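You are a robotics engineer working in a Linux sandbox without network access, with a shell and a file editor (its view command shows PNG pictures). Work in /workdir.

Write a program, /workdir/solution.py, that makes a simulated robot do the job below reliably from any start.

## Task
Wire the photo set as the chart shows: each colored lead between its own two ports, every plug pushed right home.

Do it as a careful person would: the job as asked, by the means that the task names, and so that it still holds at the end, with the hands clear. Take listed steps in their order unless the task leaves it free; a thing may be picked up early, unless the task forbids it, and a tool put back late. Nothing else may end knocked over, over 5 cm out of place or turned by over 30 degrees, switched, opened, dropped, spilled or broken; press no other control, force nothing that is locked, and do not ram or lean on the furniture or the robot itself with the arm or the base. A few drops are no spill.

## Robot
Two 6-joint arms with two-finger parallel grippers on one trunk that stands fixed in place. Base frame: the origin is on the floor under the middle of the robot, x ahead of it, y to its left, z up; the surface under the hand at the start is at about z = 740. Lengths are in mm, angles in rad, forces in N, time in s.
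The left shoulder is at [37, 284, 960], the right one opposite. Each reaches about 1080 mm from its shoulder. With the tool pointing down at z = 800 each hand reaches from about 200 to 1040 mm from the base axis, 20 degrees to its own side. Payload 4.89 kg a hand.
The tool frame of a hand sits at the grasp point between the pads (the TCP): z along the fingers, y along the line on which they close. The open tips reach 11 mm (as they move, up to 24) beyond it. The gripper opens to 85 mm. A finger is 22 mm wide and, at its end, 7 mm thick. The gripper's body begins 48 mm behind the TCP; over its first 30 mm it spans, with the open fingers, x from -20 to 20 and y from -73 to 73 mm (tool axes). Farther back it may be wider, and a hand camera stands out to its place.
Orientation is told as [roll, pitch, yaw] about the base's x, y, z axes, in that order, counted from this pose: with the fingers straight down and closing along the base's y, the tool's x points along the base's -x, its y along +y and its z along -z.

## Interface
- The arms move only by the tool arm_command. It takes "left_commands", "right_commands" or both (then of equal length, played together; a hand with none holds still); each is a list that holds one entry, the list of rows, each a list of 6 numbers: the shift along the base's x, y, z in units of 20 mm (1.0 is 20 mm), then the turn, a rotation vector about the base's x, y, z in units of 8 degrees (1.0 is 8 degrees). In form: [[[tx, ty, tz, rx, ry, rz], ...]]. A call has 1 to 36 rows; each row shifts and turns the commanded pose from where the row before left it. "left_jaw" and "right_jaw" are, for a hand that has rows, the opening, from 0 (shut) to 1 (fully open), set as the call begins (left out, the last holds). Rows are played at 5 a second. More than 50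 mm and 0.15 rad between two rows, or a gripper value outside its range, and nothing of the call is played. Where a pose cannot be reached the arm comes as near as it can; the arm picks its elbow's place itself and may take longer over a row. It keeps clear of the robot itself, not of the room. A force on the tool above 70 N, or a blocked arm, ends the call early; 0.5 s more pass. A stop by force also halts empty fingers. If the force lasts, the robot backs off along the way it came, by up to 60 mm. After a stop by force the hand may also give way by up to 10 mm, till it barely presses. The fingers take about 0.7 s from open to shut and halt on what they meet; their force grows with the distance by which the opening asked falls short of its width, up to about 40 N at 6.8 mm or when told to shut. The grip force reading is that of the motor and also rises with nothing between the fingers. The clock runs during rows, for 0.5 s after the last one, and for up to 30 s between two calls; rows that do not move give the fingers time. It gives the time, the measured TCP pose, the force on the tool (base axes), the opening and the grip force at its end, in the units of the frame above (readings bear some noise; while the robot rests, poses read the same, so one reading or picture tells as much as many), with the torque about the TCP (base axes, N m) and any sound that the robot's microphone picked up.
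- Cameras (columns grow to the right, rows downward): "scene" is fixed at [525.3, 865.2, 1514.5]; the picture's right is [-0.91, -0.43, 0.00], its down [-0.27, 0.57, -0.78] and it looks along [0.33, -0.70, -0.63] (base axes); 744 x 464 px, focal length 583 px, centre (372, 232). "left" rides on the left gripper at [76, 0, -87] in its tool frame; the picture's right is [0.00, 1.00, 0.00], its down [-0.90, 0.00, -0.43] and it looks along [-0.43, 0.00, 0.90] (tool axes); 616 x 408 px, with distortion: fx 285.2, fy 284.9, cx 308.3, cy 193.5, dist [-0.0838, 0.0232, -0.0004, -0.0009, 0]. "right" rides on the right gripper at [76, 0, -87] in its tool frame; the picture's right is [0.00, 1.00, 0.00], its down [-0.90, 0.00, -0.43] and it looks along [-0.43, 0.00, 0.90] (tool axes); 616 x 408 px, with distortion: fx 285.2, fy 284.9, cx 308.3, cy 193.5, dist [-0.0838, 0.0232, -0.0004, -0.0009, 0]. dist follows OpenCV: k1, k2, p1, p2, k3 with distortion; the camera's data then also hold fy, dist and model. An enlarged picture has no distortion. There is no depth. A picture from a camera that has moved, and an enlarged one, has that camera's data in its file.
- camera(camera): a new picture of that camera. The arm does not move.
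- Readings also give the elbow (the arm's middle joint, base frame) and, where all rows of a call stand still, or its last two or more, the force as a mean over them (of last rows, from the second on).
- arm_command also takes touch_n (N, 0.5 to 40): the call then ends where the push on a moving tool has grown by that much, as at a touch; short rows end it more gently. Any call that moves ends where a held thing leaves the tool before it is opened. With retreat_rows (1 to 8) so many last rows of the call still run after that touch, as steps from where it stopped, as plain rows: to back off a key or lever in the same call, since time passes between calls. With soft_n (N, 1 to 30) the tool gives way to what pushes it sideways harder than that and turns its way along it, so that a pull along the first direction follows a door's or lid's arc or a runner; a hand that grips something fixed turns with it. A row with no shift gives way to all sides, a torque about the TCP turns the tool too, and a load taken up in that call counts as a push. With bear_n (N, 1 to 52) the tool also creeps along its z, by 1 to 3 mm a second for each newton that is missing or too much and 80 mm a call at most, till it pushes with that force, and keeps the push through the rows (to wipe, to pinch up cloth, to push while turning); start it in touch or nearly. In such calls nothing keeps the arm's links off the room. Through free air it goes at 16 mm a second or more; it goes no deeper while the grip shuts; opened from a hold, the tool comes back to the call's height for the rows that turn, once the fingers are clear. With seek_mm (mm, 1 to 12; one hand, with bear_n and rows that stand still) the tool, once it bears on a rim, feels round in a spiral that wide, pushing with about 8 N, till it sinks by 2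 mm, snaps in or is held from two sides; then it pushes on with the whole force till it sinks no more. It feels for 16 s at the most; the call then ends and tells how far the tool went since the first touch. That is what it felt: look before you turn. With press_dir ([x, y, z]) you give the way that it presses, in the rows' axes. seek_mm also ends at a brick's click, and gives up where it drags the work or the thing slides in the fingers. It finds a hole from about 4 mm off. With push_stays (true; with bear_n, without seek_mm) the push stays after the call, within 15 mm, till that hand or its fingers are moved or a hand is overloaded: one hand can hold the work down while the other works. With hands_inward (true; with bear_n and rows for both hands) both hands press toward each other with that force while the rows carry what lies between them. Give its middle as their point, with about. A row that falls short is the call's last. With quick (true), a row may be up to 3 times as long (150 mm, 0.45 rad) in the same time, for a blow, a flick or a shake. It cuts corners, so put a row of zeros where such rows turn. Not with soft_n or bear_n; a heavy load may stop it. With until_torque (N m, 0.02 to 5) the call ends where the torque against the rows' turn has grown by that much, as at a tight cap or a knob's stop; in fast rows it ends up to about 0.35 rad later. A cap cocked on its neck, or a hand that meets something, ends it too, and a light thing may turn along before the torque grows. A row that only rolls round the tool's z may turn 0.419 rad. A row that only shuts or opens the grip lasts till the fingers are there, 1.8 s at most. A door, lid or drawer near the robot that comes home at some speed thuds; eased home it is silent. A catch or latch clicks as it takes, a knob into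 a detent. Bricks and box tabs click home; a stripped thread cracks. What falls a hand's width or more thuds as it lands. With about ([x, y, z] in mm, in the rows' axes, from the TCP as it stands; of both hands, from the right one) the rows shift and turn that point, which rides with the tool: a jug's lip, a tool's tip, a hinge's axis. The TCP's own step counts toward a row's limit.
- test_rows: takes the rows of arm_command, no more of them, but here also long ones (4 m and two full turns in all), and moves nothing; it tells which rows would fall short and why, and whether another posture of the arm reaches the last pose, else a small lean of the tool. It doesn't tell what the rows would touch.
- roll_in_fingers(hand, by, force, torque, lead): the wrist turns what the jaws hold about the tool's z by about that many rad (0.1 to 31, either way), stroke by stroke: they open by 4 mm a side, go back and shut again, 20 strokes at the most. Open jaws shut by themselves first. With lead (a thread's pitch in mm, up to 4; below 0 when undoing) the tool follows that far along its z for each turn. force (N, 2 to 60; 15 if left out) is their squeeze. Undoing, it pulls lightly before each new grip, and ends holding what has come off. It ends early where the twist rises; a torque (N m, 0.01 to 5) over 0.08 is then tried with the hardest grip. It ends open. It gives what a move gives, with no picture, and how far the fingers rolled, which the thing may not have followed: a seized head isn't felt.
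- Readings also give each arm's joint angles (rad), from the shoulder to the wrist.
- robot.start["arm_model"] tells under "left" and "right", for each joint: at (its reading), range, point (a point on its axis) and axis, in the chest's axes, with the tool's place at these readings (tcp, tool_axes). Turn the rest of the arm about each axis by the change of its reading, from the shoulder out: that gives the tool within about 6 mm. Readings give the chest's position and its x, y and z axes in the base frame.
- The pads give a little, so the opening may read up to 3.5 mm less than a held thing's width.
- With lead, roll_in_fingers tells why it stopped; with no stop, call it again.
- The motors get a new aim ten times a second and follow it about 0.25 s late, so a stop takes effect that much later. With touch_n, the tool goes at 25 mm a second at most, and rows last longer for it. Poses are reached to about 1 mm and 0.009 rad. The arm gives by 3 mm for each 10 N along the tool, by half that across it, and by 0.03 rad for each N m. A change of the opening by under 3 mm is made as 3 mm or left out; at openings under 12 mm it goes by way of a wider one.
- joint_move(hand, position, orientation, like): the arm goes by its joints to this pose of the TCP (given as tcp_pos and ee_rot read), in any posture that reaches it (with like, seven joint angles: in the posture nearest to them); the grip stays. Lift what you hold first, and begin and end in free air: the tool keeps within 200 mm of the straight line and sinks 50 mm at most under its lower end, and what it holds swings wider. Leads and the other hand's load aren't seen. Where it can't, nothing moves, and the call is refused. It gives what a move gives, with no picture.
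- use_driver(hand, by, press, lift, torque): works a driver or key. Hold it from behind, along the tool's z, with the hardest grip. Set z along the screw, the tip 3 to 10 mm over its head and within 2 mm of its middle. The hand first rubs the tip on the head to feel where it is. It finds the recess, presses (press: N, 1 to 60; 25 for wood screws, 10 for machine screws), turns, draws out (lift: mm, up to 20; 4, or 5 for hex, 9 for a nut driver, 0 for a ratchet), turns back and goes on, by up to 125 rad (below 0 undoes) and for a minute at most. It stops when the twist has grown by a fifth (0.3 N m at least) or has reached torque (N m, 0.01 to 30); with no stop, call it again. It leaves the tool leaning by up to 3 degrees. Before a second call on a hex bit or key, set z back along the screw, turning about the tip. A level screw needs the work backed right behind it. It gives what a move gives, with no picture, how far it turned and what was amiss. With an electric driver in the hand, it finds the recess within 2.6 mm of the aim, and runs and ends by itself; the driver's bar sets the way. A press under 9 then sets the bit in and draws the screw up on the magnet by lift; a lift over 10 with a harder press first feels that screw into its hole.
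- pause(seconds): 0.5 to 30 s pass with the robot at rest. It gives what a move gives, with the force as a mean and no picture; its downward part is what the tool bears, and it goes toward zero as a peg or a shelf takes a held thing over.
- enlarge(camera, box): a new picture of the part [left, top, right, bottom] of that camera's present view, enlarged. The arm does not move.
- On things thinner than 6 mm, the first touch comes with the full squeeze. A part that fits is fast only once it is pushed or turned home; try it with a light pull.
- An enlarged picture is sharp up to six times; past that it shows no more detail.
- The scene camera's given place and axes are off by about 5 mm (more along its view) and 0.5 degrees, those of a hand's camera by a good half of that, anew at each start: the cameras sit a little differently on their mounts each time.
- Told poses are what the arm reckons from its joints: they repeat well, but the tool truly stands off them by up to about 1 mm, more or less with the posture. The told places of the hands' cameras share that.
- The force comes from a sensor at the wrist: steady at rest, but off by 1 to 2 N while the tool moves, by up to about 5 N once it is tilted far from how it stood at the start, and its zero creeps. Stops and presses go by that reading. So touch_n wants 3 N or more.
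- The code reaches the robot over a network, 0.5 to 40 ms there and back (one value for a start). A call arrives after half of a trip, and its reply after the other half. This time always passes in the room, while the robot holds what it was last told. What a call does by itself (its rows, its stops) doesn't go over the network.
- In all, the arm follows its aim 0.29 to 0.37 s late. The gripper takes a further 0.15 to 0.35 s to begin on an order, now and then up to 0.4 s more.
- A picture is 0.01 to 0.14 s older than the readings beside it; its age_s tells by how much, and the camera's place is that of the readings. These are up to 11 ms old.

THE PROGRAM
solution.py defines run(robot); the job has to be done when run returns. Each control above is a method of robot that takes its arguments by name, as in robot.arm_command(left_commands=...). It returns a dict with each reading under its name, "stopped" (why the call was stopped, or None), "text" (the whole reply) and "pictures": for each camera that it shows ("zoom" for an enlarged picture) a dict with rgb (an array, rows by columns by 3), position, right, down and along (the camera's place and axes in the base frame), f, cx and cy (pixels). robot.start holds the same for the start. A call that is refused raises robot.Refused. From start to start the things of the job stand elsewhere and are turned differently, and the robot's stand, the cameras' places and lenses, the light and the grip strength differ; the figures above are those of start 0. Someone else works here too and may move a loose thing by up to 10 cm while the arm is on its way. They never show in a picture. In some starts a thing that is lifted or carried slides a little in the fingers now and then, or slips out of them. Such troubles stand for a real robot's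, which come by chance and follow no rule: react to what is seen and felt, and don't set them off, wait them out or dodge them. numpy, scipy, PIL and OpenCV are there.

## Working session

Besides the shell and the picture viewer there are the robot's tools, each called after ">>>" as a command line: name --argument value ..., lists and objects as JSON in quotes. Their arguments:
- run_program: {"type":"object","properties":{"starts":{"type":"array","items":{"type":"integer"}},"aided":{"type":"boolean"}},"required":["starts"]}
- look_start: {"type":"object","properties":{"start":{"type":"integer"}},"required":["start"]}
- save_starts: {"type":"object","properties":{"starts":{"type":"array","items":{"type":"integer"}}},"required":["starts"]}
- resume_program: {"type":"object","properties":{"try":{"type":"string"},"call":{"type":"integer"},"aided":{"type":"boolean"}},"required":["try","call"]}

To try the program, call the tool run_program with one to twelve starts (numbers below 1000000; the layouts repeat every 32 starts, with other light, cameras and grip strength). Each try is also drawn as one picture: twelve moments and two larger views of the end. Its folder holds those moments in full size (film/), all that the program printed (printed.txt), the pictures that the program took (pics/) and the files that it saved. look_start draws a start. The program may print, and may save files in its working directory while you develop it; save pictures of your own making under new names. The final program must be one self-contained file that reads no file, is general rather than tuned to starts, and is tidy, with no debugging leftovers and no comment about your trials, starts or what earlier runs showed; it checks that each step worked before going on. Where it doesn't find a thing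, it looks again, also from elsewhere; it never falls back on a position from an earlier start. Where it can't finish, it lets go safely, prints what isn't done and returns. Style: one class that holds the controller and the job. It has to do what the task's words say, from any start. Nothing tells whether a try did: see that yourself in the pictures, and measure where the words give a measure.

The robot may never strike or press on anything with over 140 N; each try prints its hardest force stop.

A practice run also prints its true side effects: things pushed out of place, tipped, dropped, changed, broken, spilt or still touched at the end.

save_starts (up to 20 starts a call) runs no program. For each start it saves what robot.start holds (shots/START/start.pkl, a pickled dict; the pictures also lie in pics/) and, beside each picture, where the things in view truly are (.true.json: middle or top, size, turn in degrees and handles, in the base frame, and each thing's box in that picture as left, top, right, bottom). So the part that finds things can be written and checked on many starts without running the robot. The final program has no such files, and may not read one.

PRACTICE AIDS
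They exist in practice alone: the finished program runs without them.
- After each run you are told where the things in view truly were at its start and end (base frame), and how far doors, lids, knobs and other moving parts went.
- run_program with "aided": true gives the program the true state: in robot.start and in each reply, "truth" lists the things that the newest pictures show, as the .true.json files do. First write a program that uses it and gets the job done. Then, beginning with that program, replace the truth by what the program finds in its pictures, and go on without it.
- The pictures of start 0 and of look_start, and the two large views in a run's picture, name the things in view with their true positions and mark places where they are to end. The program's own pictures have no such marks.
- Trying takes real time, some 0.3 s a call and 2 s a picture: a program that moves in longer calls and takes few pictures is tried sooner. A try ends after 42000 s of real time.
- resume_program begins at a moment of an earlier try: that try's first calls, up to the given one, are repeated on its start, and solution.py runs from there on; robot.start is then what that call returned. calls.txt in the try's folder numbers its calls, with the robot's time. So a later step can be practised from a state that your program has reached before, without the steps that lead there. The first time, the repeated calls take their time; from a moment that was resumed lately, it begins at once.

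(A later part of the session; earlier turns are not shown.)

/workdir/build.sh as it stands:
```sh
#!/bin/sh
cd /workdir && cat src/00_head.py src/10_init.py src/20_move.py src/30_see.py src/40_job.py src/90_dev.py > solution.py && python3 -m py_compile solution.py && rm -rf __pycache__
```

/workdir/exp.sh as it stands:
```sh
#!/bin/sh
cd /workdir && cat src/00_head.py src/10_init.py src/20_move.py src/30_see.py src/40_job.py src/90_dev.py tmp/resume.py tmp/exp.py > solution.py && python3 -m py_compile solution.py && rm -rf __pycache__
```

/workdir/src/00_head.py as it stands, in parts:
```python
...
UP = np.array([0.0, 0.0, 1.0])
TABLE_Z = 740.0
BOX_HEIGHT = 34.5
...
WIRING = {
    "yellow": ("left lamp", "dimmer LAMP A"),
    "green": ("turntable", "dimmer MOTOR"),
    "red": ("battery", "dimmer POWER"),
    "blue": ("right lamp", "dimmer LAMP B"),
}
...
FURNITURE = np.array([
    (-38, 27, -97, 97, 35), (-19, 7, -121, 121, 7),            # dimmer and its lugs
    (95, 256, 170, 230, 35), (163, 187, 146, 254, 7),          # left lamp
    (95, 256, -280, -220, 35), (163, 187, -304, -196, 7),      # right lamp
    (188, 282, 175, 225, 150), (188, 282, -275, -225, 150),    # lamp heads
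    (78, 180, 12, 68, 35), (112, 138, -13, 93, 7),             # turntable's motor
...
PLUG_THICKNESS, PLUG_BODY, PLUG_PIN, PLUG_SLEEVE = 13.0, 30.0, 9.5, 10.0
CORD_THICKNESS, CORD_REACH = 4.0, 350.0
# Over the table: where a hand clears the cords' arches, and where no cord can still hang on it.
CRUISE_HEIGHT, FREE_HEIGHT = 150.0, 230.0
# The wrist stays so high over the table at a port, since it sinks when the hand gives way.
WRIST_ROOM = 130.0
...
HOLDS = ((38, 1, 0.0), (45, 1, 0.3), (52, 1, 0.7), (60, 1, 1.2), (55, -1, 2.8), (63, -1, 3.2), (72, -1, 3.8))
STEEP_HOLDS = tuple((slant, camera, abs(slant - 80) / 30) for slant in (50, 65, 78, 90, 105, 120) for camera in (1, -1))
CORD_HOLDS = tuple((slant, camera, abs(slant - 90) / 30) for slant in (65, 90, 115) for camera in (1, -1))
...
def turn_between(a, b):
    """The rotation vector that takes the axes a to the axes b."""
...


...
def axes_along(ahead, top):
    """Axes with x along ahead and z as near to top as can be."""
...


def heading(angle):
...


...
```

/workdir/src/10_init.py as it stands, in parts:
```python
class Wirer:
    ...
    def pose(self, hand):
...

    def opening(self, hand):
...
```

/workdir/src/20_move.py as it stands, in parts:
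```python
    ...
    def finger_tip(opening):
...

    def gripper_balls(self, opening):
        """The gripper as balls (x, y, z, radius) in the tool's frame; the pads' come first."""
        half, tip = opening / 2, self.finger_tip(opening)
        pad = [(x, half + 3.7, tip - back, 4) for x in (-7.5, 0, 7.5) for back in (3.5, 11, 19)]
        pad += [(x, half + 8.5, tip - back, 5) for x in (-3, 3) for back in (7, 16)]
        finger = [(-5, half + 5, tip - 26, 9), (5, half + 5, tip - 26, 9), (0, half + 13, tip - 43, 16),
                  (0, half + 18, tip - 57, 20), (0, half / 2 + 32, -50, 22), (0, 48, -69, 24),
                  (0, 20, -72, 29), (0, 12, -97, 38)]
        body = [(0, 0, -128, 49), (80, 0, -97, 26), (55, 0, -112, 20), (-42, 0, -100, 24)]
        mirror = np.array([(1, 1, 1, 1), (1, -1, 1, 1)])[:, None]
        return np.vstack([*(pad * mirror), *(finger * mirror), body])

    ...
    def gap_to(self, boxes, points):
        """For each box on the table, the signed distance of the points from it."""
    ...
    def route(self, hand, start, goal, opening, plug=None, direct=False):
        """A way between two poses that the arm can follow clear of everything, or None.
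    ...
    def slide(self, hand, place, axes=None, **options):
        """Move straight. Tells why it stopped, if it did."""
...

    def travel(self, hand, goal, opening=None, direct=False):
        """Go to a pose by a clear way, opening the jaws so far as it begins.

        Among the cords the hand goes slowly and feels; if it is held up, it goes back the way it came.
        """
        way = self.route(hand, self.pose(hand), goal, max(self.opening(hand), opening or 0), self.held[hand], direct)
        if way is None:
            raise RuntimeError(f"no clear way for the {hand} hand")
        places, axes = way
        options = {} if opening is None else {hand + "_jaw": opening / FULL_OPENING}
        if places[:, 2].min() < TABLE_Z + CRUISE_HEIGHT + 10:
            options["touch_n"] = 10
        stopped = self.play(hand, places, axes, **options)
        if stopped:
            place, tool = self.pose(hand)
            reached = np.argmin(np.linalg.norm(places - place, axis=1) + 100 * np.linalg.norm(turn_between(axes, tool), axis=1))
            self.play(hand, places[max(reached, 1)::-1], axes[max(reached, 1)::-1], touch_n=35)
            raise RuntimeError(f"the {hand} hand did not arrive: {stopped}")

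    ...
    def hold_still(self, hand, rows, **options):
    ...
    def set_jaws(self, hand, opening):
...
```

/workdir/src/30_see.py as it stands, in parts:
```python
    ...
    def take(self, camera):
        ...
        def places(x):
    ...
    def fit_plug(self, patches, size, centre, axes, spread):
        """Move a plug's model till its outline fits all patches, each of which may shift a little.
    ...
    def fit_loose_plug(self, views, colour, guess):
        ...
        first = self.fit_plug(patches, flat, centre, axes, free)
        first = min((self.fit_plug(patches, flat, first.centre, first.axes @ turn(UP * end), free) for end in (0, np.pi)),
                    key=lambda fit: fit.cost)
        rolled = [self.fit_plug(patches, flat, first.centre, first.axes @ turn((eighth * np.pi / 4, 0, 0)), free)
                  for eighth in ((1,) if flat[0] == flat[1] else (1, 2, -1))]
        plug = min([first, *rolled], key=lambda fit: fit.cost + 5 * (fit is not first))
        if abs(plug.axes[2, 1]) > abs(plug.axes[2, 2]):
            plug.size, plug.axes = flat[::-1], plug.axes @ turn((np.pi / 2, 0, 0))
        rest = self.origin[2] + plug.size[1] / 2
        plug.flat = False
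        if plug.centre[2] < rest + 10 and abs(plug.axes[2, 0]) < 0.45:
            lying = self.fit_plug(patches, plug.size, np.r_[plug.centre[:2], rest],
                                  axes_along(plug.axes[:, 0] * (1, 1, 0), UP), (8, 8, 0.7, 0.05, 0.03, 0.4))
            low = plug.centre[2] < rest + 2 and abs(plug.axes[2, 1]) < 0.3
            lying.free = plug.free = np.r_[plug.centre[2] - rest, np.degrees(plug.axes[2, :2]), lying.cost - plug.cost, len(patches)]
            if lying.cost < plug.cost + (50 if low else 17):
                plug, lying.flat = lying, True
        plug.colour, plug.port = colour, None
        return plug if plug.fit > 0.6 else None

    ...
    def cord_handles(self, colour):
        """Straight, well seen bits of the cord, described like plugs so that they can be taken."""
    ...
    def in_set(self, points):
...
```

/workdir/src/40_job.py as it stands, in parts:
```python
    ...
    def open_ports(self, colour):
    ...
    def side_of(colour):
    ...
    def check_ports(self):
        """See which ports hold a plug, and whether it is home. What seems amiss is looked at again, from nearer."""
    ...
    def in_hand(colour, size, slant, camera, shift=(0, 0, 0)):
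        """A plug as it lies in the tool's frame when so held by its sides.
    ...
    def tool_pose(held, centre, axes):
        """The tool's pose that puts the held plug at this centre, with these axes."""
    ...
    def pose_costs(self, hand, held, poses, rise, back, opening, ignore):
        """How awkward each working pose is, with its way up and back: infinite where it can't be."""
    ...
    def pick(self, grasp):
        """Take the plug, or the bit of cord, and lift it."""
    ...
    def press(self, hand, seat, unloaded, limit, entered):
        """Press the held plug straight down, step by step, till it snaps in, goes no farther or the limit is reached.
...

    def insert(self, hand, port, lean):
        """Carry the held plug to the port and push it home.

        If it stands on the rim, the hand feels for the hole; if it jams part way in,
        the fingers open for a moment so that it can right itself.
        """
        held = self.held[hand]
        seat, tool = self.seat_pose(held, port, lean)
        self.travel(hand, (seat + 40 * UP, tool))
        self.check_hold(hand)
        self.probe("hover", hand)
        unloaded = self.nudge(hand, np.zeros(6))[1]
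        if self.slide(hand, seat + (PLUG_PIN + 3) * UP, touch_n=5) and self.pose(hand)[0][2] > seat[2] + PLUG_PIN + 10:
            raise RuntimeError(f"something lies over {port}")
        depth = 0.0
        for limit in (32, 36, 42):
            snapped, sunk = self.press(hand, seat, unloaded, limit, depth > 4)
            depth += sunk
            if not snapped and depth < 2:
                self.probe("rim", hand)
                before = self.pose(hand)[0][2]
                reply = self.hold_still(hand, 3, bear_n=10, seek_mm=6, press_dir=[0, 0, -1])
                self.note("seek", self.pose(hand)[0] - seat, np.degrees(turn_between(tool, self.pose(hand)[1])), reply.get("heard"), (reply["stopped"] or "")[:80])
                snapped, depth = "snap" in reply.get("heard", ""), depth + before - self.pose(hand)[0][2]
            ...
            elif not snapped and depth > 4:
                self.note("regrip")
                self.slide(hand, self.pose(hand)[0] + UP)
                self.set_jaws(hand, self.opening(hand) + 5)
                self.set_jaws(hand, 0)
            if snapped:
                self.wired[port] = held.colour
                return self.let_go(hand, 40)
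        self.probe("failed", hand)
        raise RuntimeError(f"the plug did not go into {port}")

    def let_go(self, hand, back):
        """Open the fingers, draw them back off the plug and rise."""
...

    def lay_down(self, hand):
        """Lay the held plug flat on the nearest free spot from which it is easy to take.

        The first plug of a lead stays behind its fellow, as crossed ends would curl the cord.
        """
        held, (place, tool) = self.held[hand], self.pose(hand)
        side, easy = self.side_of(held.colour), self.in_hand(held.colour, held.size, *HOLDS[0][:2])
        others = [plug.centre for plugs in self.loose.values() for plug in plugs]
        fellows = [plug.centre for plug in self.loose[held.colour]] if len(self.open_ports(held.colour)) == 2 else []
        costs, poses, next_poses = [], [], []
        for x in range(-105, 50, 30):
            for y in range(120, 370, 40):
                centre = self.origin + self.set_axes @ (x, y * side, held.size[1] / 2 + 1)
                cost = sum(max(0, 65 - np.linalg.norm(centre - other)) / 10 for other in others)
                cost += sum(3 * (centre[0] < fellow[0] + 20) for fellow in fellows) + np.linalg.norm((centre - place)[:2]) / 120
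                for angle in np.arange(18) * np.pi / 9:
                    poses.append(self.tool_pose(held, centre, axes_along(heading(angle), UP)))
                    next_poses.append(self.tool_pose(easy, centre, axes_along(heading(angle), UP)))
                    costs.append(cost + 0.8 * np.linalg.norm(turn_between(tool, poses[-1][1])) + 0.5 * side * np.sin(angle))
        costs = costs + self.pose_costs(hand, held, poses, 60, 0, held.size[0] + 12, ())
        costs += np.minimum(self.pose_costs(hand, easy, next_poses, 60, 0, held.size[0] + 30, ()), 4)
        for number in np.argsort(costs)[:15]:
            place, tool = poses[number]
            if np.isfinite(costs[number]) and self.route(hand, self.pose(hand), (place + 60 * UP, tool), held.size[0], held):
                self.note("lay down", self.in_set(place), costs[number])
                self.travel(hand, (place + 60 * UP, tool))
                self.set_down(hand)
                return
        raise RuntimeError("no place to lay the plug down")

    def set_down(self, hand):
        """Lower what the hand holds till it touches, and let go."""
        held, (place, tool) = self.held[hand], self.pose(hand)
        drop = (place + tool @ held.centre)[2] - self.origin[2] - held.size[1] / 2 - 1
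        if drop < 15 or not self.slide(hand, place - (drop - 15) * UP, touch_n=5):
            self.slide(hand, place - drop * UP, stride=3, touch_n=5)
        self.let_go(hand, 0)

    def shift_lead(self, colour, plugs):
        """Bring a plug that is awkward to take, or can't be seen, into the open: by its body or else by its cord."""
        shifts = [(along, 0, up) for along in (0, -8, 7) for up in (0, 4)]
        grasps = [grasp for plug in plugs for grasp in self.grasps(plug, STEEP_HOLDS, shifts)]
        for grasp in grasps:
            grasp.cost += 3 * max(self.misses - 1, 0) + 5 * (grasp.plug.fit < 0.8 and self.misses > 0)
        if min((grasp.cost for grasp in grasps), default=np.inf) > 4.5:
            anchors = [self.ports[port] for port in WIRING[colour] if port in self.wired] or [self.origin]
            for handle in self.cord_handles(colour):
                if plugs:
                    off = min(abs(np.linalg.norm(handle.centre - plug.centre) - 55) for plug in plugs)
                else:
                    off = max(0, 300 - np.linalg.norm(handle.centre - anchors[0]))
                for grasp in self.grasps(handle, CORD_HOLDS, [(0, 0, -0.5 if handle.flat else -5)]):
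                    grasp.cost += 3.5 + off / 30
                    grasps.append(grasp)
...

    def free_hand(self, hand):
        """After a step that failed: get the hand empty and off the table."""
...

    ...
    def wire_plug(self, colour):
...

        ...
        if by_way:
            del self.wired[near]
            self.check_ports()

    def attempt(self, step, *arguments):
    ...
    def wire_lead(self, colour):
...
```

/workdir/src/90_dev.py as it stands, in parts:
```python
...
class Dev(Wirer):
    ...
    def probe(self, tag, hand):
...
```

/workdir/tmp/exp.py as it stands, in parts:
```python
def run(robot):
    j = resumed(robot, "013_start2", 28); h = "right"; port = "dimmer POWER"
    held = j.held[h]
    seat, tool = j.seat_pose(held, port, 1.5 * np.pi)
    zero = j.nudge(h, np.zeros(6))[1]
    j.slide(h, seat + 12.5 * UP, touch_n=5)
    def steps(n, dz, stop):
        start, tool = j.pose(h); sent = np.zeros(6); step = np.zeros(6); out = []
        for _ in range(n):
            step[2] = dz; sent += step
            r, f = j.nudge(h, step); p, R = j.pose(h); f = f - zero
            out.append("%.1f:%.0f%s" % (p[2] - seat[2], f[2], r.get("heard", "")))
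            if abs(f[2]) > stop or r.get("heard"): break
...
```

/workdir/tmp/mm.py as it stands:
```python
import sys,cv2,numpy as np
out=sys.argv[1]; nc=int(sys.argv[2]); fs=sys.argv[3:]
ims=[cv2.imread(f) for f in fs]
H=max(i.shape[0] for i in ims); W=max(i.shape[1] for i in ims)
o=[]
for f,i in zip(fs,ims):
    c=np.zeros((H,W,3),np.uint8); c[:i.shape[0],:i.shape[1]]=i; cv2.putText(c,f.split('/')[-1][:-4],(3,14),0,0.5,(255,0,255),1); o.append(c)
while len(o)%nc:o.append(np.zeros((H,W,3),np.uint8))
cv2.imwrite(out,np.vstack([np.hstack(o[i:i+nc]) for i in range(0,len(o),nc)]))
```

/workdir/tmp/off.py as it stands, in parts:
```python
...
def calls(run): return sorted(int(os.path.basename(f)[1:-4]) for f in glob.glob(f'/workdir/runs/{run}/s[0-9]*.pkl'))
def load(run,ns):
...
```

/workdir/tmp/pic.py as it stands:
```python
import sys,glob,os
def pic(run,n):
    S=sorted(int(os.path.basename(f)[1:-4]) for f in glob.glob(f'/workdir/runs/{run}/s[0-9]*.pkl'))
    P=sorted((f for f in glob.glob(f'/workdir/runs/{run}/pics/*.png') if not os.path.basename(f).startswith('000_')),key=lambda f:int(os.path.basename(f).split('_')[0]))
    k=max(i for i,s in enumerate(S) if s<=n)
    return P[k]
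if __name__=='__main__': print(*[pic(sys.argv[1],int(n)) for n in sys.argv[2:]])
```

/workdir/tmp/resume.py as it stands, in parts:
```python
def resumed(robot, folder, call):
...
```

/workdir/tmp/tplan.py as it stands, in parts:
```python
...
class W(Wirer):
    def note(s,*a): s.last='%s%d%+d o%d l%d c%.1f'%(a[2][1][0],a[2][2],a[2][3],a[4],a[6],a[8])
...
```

View /workdir/tmp/v.png

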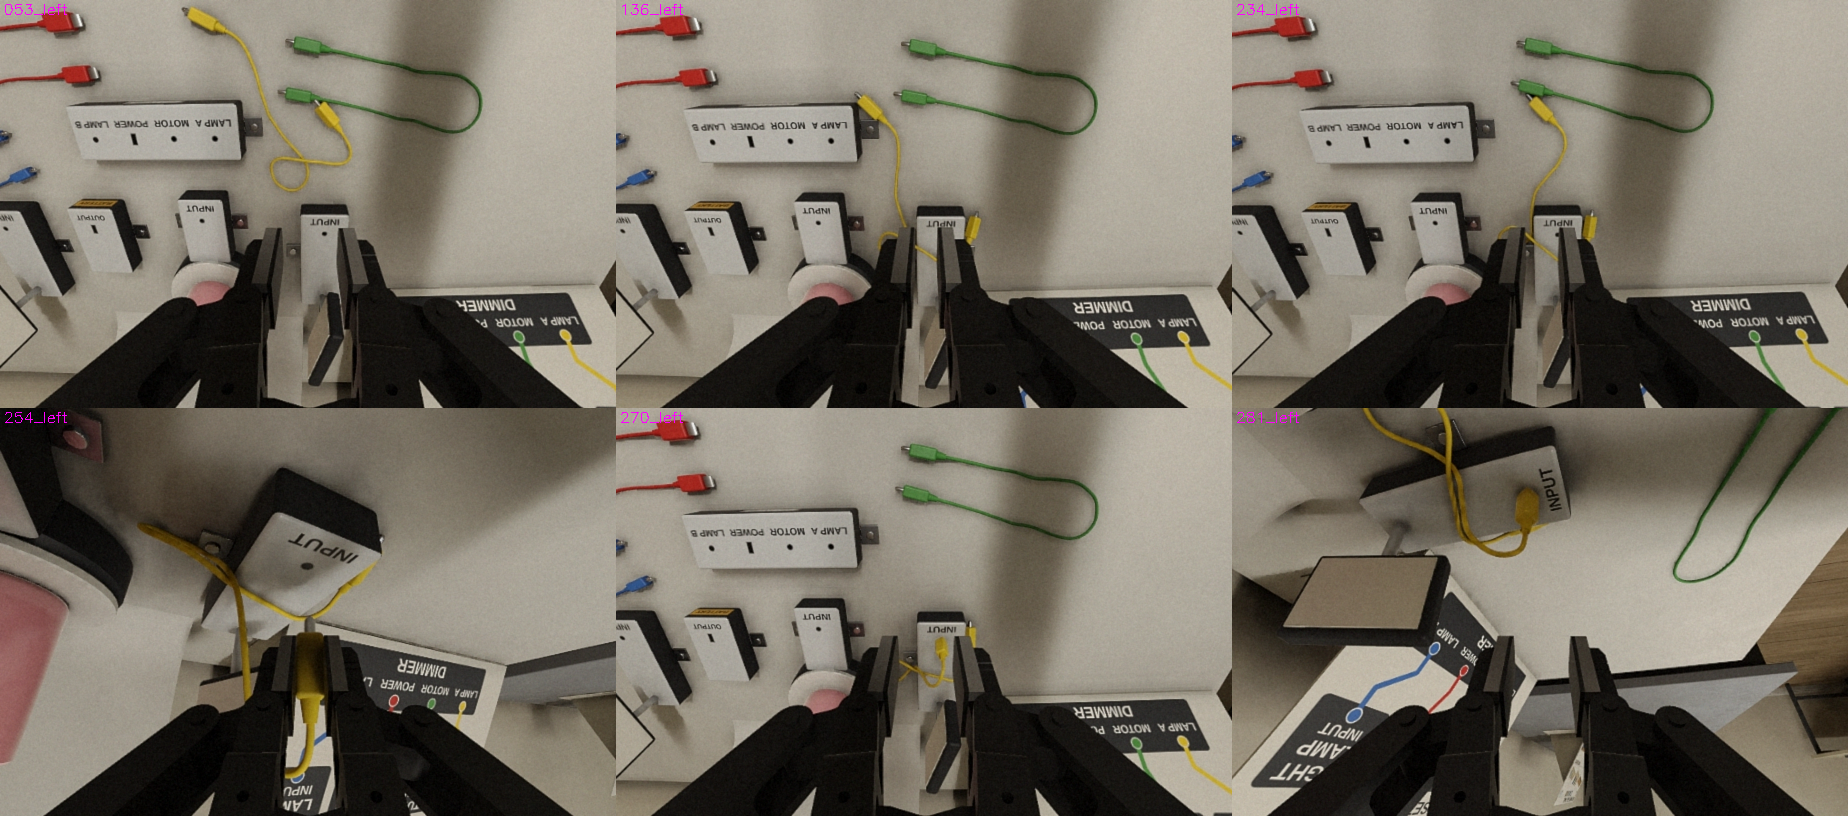

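```bash
cd /workdir/tmp && grep -B3 -A1 "touch \[" ../runs/019_start21/log.txt | cut -c1-140; grep -B5 -A2 "TROUBLE" ../runs/019_start3/log.txt ../runs/019_start6/log.txt -h | cut -c1-200; python3 - <<'E'
from off import *
for run,n,up,h in (('019_start30',124,17.86,'left'),('019_start30',157,17.6,'left')):
    j,v=load(run,[max(c for c in calls(run) if c<=n+1)]); p,a=j.pose(h); op=j.opening(h)
    P=p+(up-60)*UP
    B=j.gripper_balls(op); c=P+B[:,:3]@a.T
    g=j.gap_to(FURNITURE[:2],c)-B[:,3]
    print(op,g.min(1),B[g.argmin(1)],j.finger_tip(op), j.in_set(P))
    for x in (-38,-30,-22,-14,-6): print('   ',((j.origin+j.set_axes@(x,97,34.5))-P)@a)
E
```

```text
[297 t756] plan right lamp ('blue', 'right', 38, 1) open 31.0 lean 262.5 cost 0.03 0.0
[299 t766] close [ 814.72 -205.71  751.07] [ 2.76 -0.67  1.14] [-0.    0.05  0.05] fit 0.75 False
[301 t771]   call 5 None stopped in row 7 (right hand): the force on the tool changed by as much as was asked; the 
[301 t771] touch [0.6  0.14 6.43]
[301 t771] TROUBLE wire_plug blue something is in the fingers' way
--
[329 t830] plan right lamp ('blue', 'right', 45, 1) open 31.0 lean 240.0 cost 0.46 0.3
[329 t830] shift ('blue', 'right', 65, 1) (4.0, 4.0) [  56.67 -281.34    2.  ] 22.0 4.53
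[332 t850]   call 5 None stopped in row 7 (right hand): the force on the tool changed by as much as was asked; the 
[332 t850] touch [0.2  0.08 2.94]
[334 t853] grip 1.6 39.8 [ 1.31 -0.   -2.85]
[185 t450]   truth err [ 0.34 -0.59  0.21] tilt 0
[185 t450] plan battery ('red', 'right', 38, 1) open 36.0 lean 270.0 cost 3.42 1.01
[187 t466] close [ 766.36 -151.23  746.6 ] [0.32 0.17 0.25] [-0.03  0.01  0.  ] fit 0.96 True
[190 t473] grip 18.2 40.9 [ 0.26 -0.   -0.42]
[192 t478]   call 10 thud stopped in row 1 (right hand): the held thing left the tool; the commanded pose is now the
[193 t480] TROUBLE wire_plug red the right hand did not arrive: stopped in row 1 (right hand): the held thing lef
[194 t480] TROUBLE check_hold right the plug slipped out of the fingers
[204 t501] check left lamp True -0.05 0.92
[204 t501] check dimmer LAMP A True 1.56 0.94
--
[160 t378]   truth err [-0.23 -0.65  0.93] tilt 0
[160 t378] plan battery ('red', 'right', 38, 1) open 36.0 lean 270.0 cost 4.23 1.71
[162 t394] close [ 777.09 -160.36  746.59] [ 0.02 -1.62 -0.39] [-0.03  0.03  0.01] fit 0.96 True
[165 t400] grip 18.3 39.1 [ 0.57  0.   -0.22]
[167 t414]   call 10 thud 
[167 t414] TROUBLE wire_plug red the plug slipped out of the fingers
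[177 t436] check left lamp True -0.18 0.93
[177 t436] check dimmer LAMP A True -0.2 0.94
30.7 [ 1.3  18.45] [[-3.   23.85 15.75  5.  ]
 [ 7.5  19.05 19.25  4.  ]] 22.750609823967682 [-20.74 126.51  50.03]
    [-22.83   8.42  28.61]
    [-17.79  14.12  26.12]
    [-12.76  19.82  23.63]
    [-7.72 25.51 21.15]
    [-2.69 31.21 18.66]
30.7 [ 2.21 19.25] [[  3.   -23.85  15.75   5.  ]
 [ -7.5  -19.05  19.25   4.  ]] 22.750609823967682 [-19.53 127.11  50.87]
    [23.76 -7.96 29.8 ]
    [ 18.72 -13.67  27.33]
    [ 13.69 -19.37  24.86]
    [  8.66 -25.08  22.39]
    [  3.62 -30.79  19.93]
```

```bash
cd /workdir && python3 - <<'E'
def sub(f,a,b):
    s=open(f).read(); assert s.count(a)==1,(f,a,s.count(a)); open(f,'w').write(s.replace(a,b))
def between(f,a,b,new):
    s=open(f).read(); i=s.index(a); k=s.index(b,i); open(f,'w').write(s[:i]+new+s[k:])
H,M,S,J='src/00_head.py','src/20_move.py','src/30_see.py','src/40_job.py'
sub(M,'''[(x, half + 8.5, tip - back, 5) for x in (-3, 3) for back in (7, 16)]''','''[(x, half + 8.5, tip - back, 5.5) for x in (-4, 4) for back in (6, 15)]''')
sub(H,'''# Over the table: where a hand clears the cords' arches, and where no cord can still hang on it.
CRUISE_HEIGHT, FREE_HEIGHT = 150.0, 230.0
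''','''# Over the table: where a hand clears the cords' arches, where no cord can still hang on it,
# and where a lead hangs free from one plug.
CRUISE_HEIGHT, FREE_HEIGHT, HANGING_HEIGHT = 150.0, 230.0, 520.0
''')
between(S,'''        rest = self.origin[2] + plug.size[1] / 2
''','''        plug.colour, plug.port = colour, None''','''        rest, lying = self.origin[2] + plug.size[1] / 2, None
        if plug.centre[2] < rest + 10 and abs(plug.axes[2, 0]) < 0.45:
            lying = self.fit_plug(patches, plug.size, np.r_[plug.centre[:2], rest],
                                  axes_along(plug.axes[:, 0] * (1, 1, 0), UP), (8, 8, 0.7, 0.05, 0.03, 0.4))
            low = plug.centre[2] < rest + 2 and abs(plug.axes[2, 1]) < 0.3
            lying.free = plug.free = np.r_[plug.centre[2] - rest, np.degrees(plug.axes[2, :2]), lying.cost - plug.cost, len(patches)]
            if lying.cost < plug.cost + (50 if low else 17):
                plug = lying
        plug.flat = plug is lying and abs(plug.axes[2, 0]) < 0.06
        if plug is not lying:
            plug.centre[2] = max(rest, plug.centre[2] - SHADED_UNDERSIDE)
''')
sub(H,'''CORD_THICKNESS, CORD_REACH = 4.0, 350.0
''','''CORD_THICKNESS, CORD_REACH = 4.0, 350.0
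# A raised plug looks so much higher than it is.
SHADED_UNDERSIDE = 2.0
''')
between(J,'''        depth = 0.0
''','''        self.probe("failed", hand)''','''        entered = False
        for limit in (32, 36, 42):
            snapped, sunk = self.press(hand, seat, unloaded, limit, entered)
            if snapped:
                self.wired[port] = held.colour
                return self.let_go(hand, 40)
            if not entered and sunk < 2:
                self.probe("rim", hand)
                if not self.feel_for_hole(hand, tool):
                    break
            elif self.pose(hand)[0][2] < seat[2] - 2:
                break
            elif entered or sunk > 4:
                self.note("regrip")
                self.set_jaws(hand, self.opening(hand) + 5)
                self.set_jaws(hand, 0)
            entered = True
''')
sub(J,'''    def insert(self, hand, port, lean):''','''    def feel_for_hole(self, hand, tool):
        """From the rim, feel round till the pin sinks in, and set the tool's axes right again. Tells whether it sank."""
        held, before = self.held[hand], self.pose(hand)[0]
        reply = self.hold_still(hand, 3, bear_n=8, seek_mm=5, press_dir=[0, 0, -1])
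        place, axes = self.pose(hand)
        self.note("seek", place - before, np.degrees(turn_between(tool, axes)), reply.get("heard"), reply["stopped"], reply["text"][-400:])
        if not reply["stopped"] or place[2] > before[2] - 1.5:
            return False
        pin = held.centre + (PLUG_BODY / 2 + PLUG_PIN) * held.axes[:, 0]
        return not self.slide(hand, place + (axes - tool) @ pin + UP, tool)

    def insert(self, hand, port, lean):''')
between(J,'''    def lay_down(self, hand):''','''    def set_down(self, hand):''','''    def lay_down(self, hand, afresh=False):
        """Lay the held plug flat on the nearest free spot from which it is easy to take.

        The first plug of a lead stays behind its fellow, as crossed ends would curl the cord.
        Afresh, the whole lead is first hung from the plug and then lowered in an open loop.
        """
        held, (place, tool) = self.held[hand], self.pose(hand)
        side, easy = self.side_of(held.colour), self.in_hand(held.colour, held.size, *HOLDS[0][:2])
        others = [plug.centre for plugs in self.loose.values() for plug in plugs]
        fellows = [plug.centre for plug in self.loose[held.colour]] if len(self.open_ports(held.colour)) == 2 else []
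        if afresh:
            place, fellows = self.origin + self.set_axes @ (30, 240 * side, 0), []
        costs, poses, next_poses = [], [], []
        for x in range(-105, 50, 30):
            for y in range(120, 370, 40):
                centre = self.origin + self.set_axes @ (x, y * side, held.size[1] / 2 + 1)
                cost = sum(max(0, 65 - np.linalg.norm(centre - other)) / 10 for other in others)
                cost += sum(3 * (centre[0] < fellow[0] + 20) for fellow in fellows)
                cost += np.linalg.norm((centre - place)[:2]) / (30 if afresh else 120)
                for angle in np.arange(18) * np.pi / 9:
                    poses.append(self.tool_pose(held, centre, axes_along(heading(angle), UP)))
                    next_poses.append(self.tool_pose(easy, centre, axes_along(heading(angle), UP)))
                    costs.append(cost + 0.8 * np.linalg.norm(turn_between(tool, poses[-1][1])) + 0.5 * side * np.sin(angle))
        costs = costs + self.pose_costs(hand, held, poses, 60, 0, held.size[0] + 12, ())
        costs += np.minimum(self.pose_costs(hand, easy, next_poses, 60, 0, held.size[0] + 30, ()), 4)
        stops = [(-90, 0, HANGING_HEIGHT), (-90, 20, HANGING_HEIGHT - 110), (-45, 170, 200)] * afresh + [(0, 0, 60)]
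        for number in np.argsort(costs)[:15]:
            place, tool = poses[number]
            way = [self.pose(hand)] + [(place + self.set_axes @ (x, y * side, z), tool) for x, y, z in stops]
            if np.isfinite(costs[number]) and all(self.route(hand, start, goal, held.size[0], held, afresh)
                                                  for start, goal in zip(way, way[1:])):
                self.note("lay down", self.in_set(place), costs[number], afresh)
                for goal in way[1:]:
                    self.travel(hand, goal, direct=afresh)
                return self.set_down(hand)
        raise RuntimeError("no place to lay the plug down")

''')
between(J,'''    def shift_lead(self, colour, plugs):''','''    def free_hand(self, hand):''','''    def steep_grasps(self, plugs):
        shifts = [(along, 0, up) for along in (0, -8, 7) for up in (0, 4)]
        return [grasp for plug in plugs for grasp in self.grasps(plug, STEEP_HOLDS, shifts)]

    def cord_grasps(self, colour, plugs):
        """The ways to take the cord near one of these plugs or, without any, far from the lead's wired end."""
        anchors = [self.ports[port] + UP * PLUG_BODY for port in WIRING[colour] if port in self.wired]
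        for handle in self.cord_handles(colour):
            off = min((abs(np.linalg.norm(handle.centre - plug.centre) - 55) for plug in plugs), default=60)
            low = handle.centre[2] < self.origin[2] + BOX_HEIGHT + 10
            if low and off < 90 and all(np.linalg.norm(handle.centre - anchor) > 70 for anchor in anchors):
                for grasp in self.grasps(handle, CORD_HOLDS, [(0, 0, -0.5 if handle.flat else -5)]):
                    grasp.cost += 3.5 + off / 30
                    yield grasp

    def shift_lead(self, colour, plugs):
        """Bring a plug that is awkward to take, or can't be seen, into the open.

        It is taken by its body, or else by its cord, or else drawn out by the lead's other plug.
        """
        grasps = self.steep_grasps(plugs)
        for grasp in grasps:
            grasp.cost += 3 * max(self.misses - 1, 0) + 5 * (grasp.plug.fit < 0.8 and self.misses > 0)
        if plugs and min((grasp.cost for grasp in grasps), default=np.inf) > 4.5:
            grasps += self.cord_grasps(colour, plugs)
        afresh = not grasps or self.misses > 2
        if afresh:
            self.misses = 0
            self.unwire(*WIRING[colour])
            ends = [plug for plug in self.loose[colour] + list(self.standing.values())
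                    if plug.colour == colour and all(plug is not stuck for stuck in plugs)]
            grasps = self.steep_grasps(ends) or grasps or list(self.cord_grasps(colour, plugs))
        if not grasps:
            raise RuntimeError(f"the {colour} lead can't be reached")
        grasp = min(grasps, key=lambda grasp: grasp.cost)
        self.note("shift", grasp.key, grasp.plug.size, self.in_set(grasp.plug.centre), grasp.opening, grasp.cost, afresh)
        self.failures[grasp.key] += 1
        self.pick(grasp)
        self.lay_down(grasp.hand, afresh)

    def unwire(self, *ports):
        """Count the plugs in these ports as merely standing there, to be taken again."""
        if [self.wired.pop(port) for port in ports if port in self.wired]:
            self.check_ports()

''')
sub(J,'''            del self.wired[near]
            self.check_ports()
''','''            self.unwire(near)
''')
sub(M,'''        if places[:, 2].min() < TABLE_Z + CRUISE_HEIGHT + 10:
''','''        if self.held[hand] or places[:, 2].min() < TABLE_Z + CRUISE_HEIGHT + 10:
''')
open('tmp/exp.py','w').write('''

def run(robot):
    job = resumed(robot, "019_start30", 244)
    job.misses = 0
    try:
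        job.wire_lead("yellow")
        job.check_ports()
    except Exception:
        traceback.print_exc(file=job.log)
    print(job.wired)
''')
E
./exp.sh; sed -n 243,245p runs/019_start30/calls.txt
```

```text
243 610.4 s arm_command
244 610.4 s camera
245 627.1 s arm_command
```

>>> resume_program --try "runs/019_start30" --call 244 --aided true

```text
start 30: the program ran to its end; ended at 955 s after 122 calls; force stops 0; side effects: none; picture: runs/020_start30/film.png
truly, at the start (base frame, mm): yellow lead middle [763.0, 185.0, 742.0]; yellow plug middle [661.0, 91.0, 746.0], turned 162.0 degrees; yellow plug middle [712.0, 74.0, 746.0], turned 162.0 degrees; green lead middle [742.0, 327.0, 742.0]; green plug middle [690.0, 202.0, 746.0], turned 169.0 degrees; green plug middle [743.0, 191.0, 746.0], turned 169.0 degrees; red lead middle [697.0, -192.0, 742.0]; red plug middle [662.0, -61.0, 746.0], turned 3.0 degrees; red plug middle [716.0, -58.0, 746.0], turned 3.0 degrees; blue lead middle [862.0, -318.0, 742.0]; blue plug middle [791.0, -202.0, 746.0], turned 20.0 degrees; blue plug middle [842.0, -183.0, 746.0], turned 20.0 degrees
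truly, at the end (base frame, mm): yellow lead middle [810.0, 202.0, 801.0]; yellow plug middle [915.0, 230.0, 784.0], turned -112.0 degrees; yellow plug middle [788.0, 102.0, 784.0], turned -114.0 degrees; green lead middle [741.0, 328.0, 742.0]; green plug middle [690.0, 202.0, 746.0], turned 169.0 degrees; green plug middle [733.0, 194.0, 746.0], turned 165.0 degrees; red lead middle [697.0, -192.0, 742.0]; red plug middle [662.0, -61.0, 746.0], turned 3.0 degrees; red plug middle [716.0, -58.0, 746.0], turned 3.0 degrees; blue lead middle [862.0, -318.0, 742.0]; blue plug middle [791.0, -202.0, 746.0], turned 20.0 degrees; blue plug middle [842.0, -183.0, 746.0], turned 20.0 degrees; sample mug middle [1033.0, 52.0, 830.0], turned -70.0 degrees
{'left lamp': 'yellow', 'dimmer LAMP A': 'yellow'}
```

```bash
cd /workdir && grep -vE "check " runs/020_start30/log.txt | cut -c1-150 | sed 's/stopped in row.*asked.*/TOUCH/'; python3 tmp/mm.py tmp/v.png 2 $(python3 tmp/pic.py 020_start30 $(grep -m2 loose runs/020_start30/log.txt | tail -1 | sed 's/^\[\([0-9]*\).*/\1/' | awk '{print $1-10, $1-8}'))
```

```text
[256 t634]   loose yellow [137. 242.  15.] dir 179 tilt [-26.  -6.] (13.0, 13.0) fit 0.6 False 
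[256 t634]   truth err [1.06 1.01 1.21] tilt 22
[269 t667] shift ('yellow', 'left', 50, 1) (13.0, 13.0) [127.04 199.94  50.6 ] 31.0 1.0 True
[272 t691] close [913.97 229.93 790.94] [ 0.11 -0.13  0.01] [0.   0.   0.01] fit 0.96 False
[275 t697] grip 13.1 33.3 [ 0.23 -0.   -0.11]
[276 t700]   call 35 pop 
[277 t702] lay down [ 17.07 251.56  28.19] 1.38 True
[298 t786]   loose yellow [-39. 305.   8.] dir -153 tilt [-1. 19.] (13.0, 13.0) fit 0.94 False [ 3.43 -1.47 18.24 37.5   6.  ]
[298 t786]   truth err [-0.53 -0.51 -0.87] tilt 0
[298 t786]   loose yellow [ 14. 238.  11.] dir -122 tilt [-10. -11.] (13.0, 13.0) fit 0.92 False [  6.    -9.64 -11.21  64.62   6.  ]
[298 t786]   truth err [-0.64  0.22  1.03] tilt 11
[298 t786] plan left lamp ('yellow', 'left', 38, 1) open 31.0 lean 247.5 cost 0.1 0.0
[300 t802] close [801.34 268.19 750.93] [0.48 0.02 0.11] [-0.02 -0.03  0.  ] fit 0.97 False
[303 t809] grip 13.1 33.7 [-0.25 -0.    0.01]
[306 t821]   truth hover off(plug axes) [ 0.96 -0.08 -1.15] tilt 1 yaw -113.0
[316 t834] press [ 0.56 -1.49] 8.4:-0 7.8:5 6.4:9 5.2:14 4.2:19 -0.3:19 snap -0.3:26 -0.4:30
[332 t868]   loose yellow [-37. 294.   8.] dir 146 tilt [-1. 24.] (13.0, 13.0) fit 0.85 False [ 3.62 -1.34 23.34 36.9   6.  ]
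[332 t868]   truth err [ 0.19 -1.76 -0.67] tilt 0
[332 t868] plan dimmer LAMP A ('yellow', 'left', 52, 1) open 31.0 lean 157.5 cost 0.78 0.7
[334 t887] close [749.5  323.7  749.52] [0.38 0.12 1.08] [-0.04 -0.01 -0.01] fit 0.98 False
[337 t893] grip 13.1 34.1 [ 0.18 -0.   -0.32]
[340 t909]   truth hover off(plug axes) [ 1.09  0.43 -3.07] tilt 3 yaw -115.0
[349 t921] press [-1.9   1.07] 8.5:0 6.7:4 5.1:9 2.4:10 0.6:14 snap 0.2:22 -0.3:27
```

View /workdir/tmp/v.png

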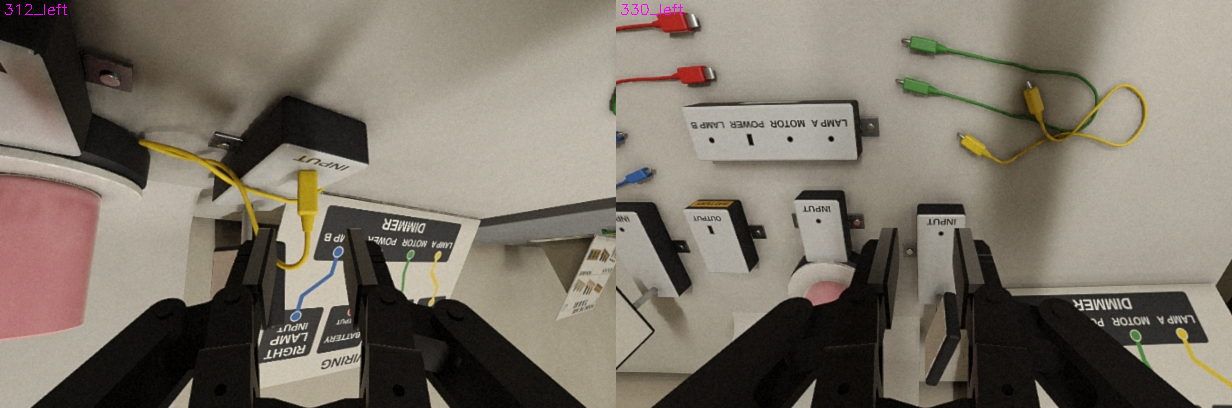

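```bash
cd /workdir && ./build.sh
```

```text
(no output)
```

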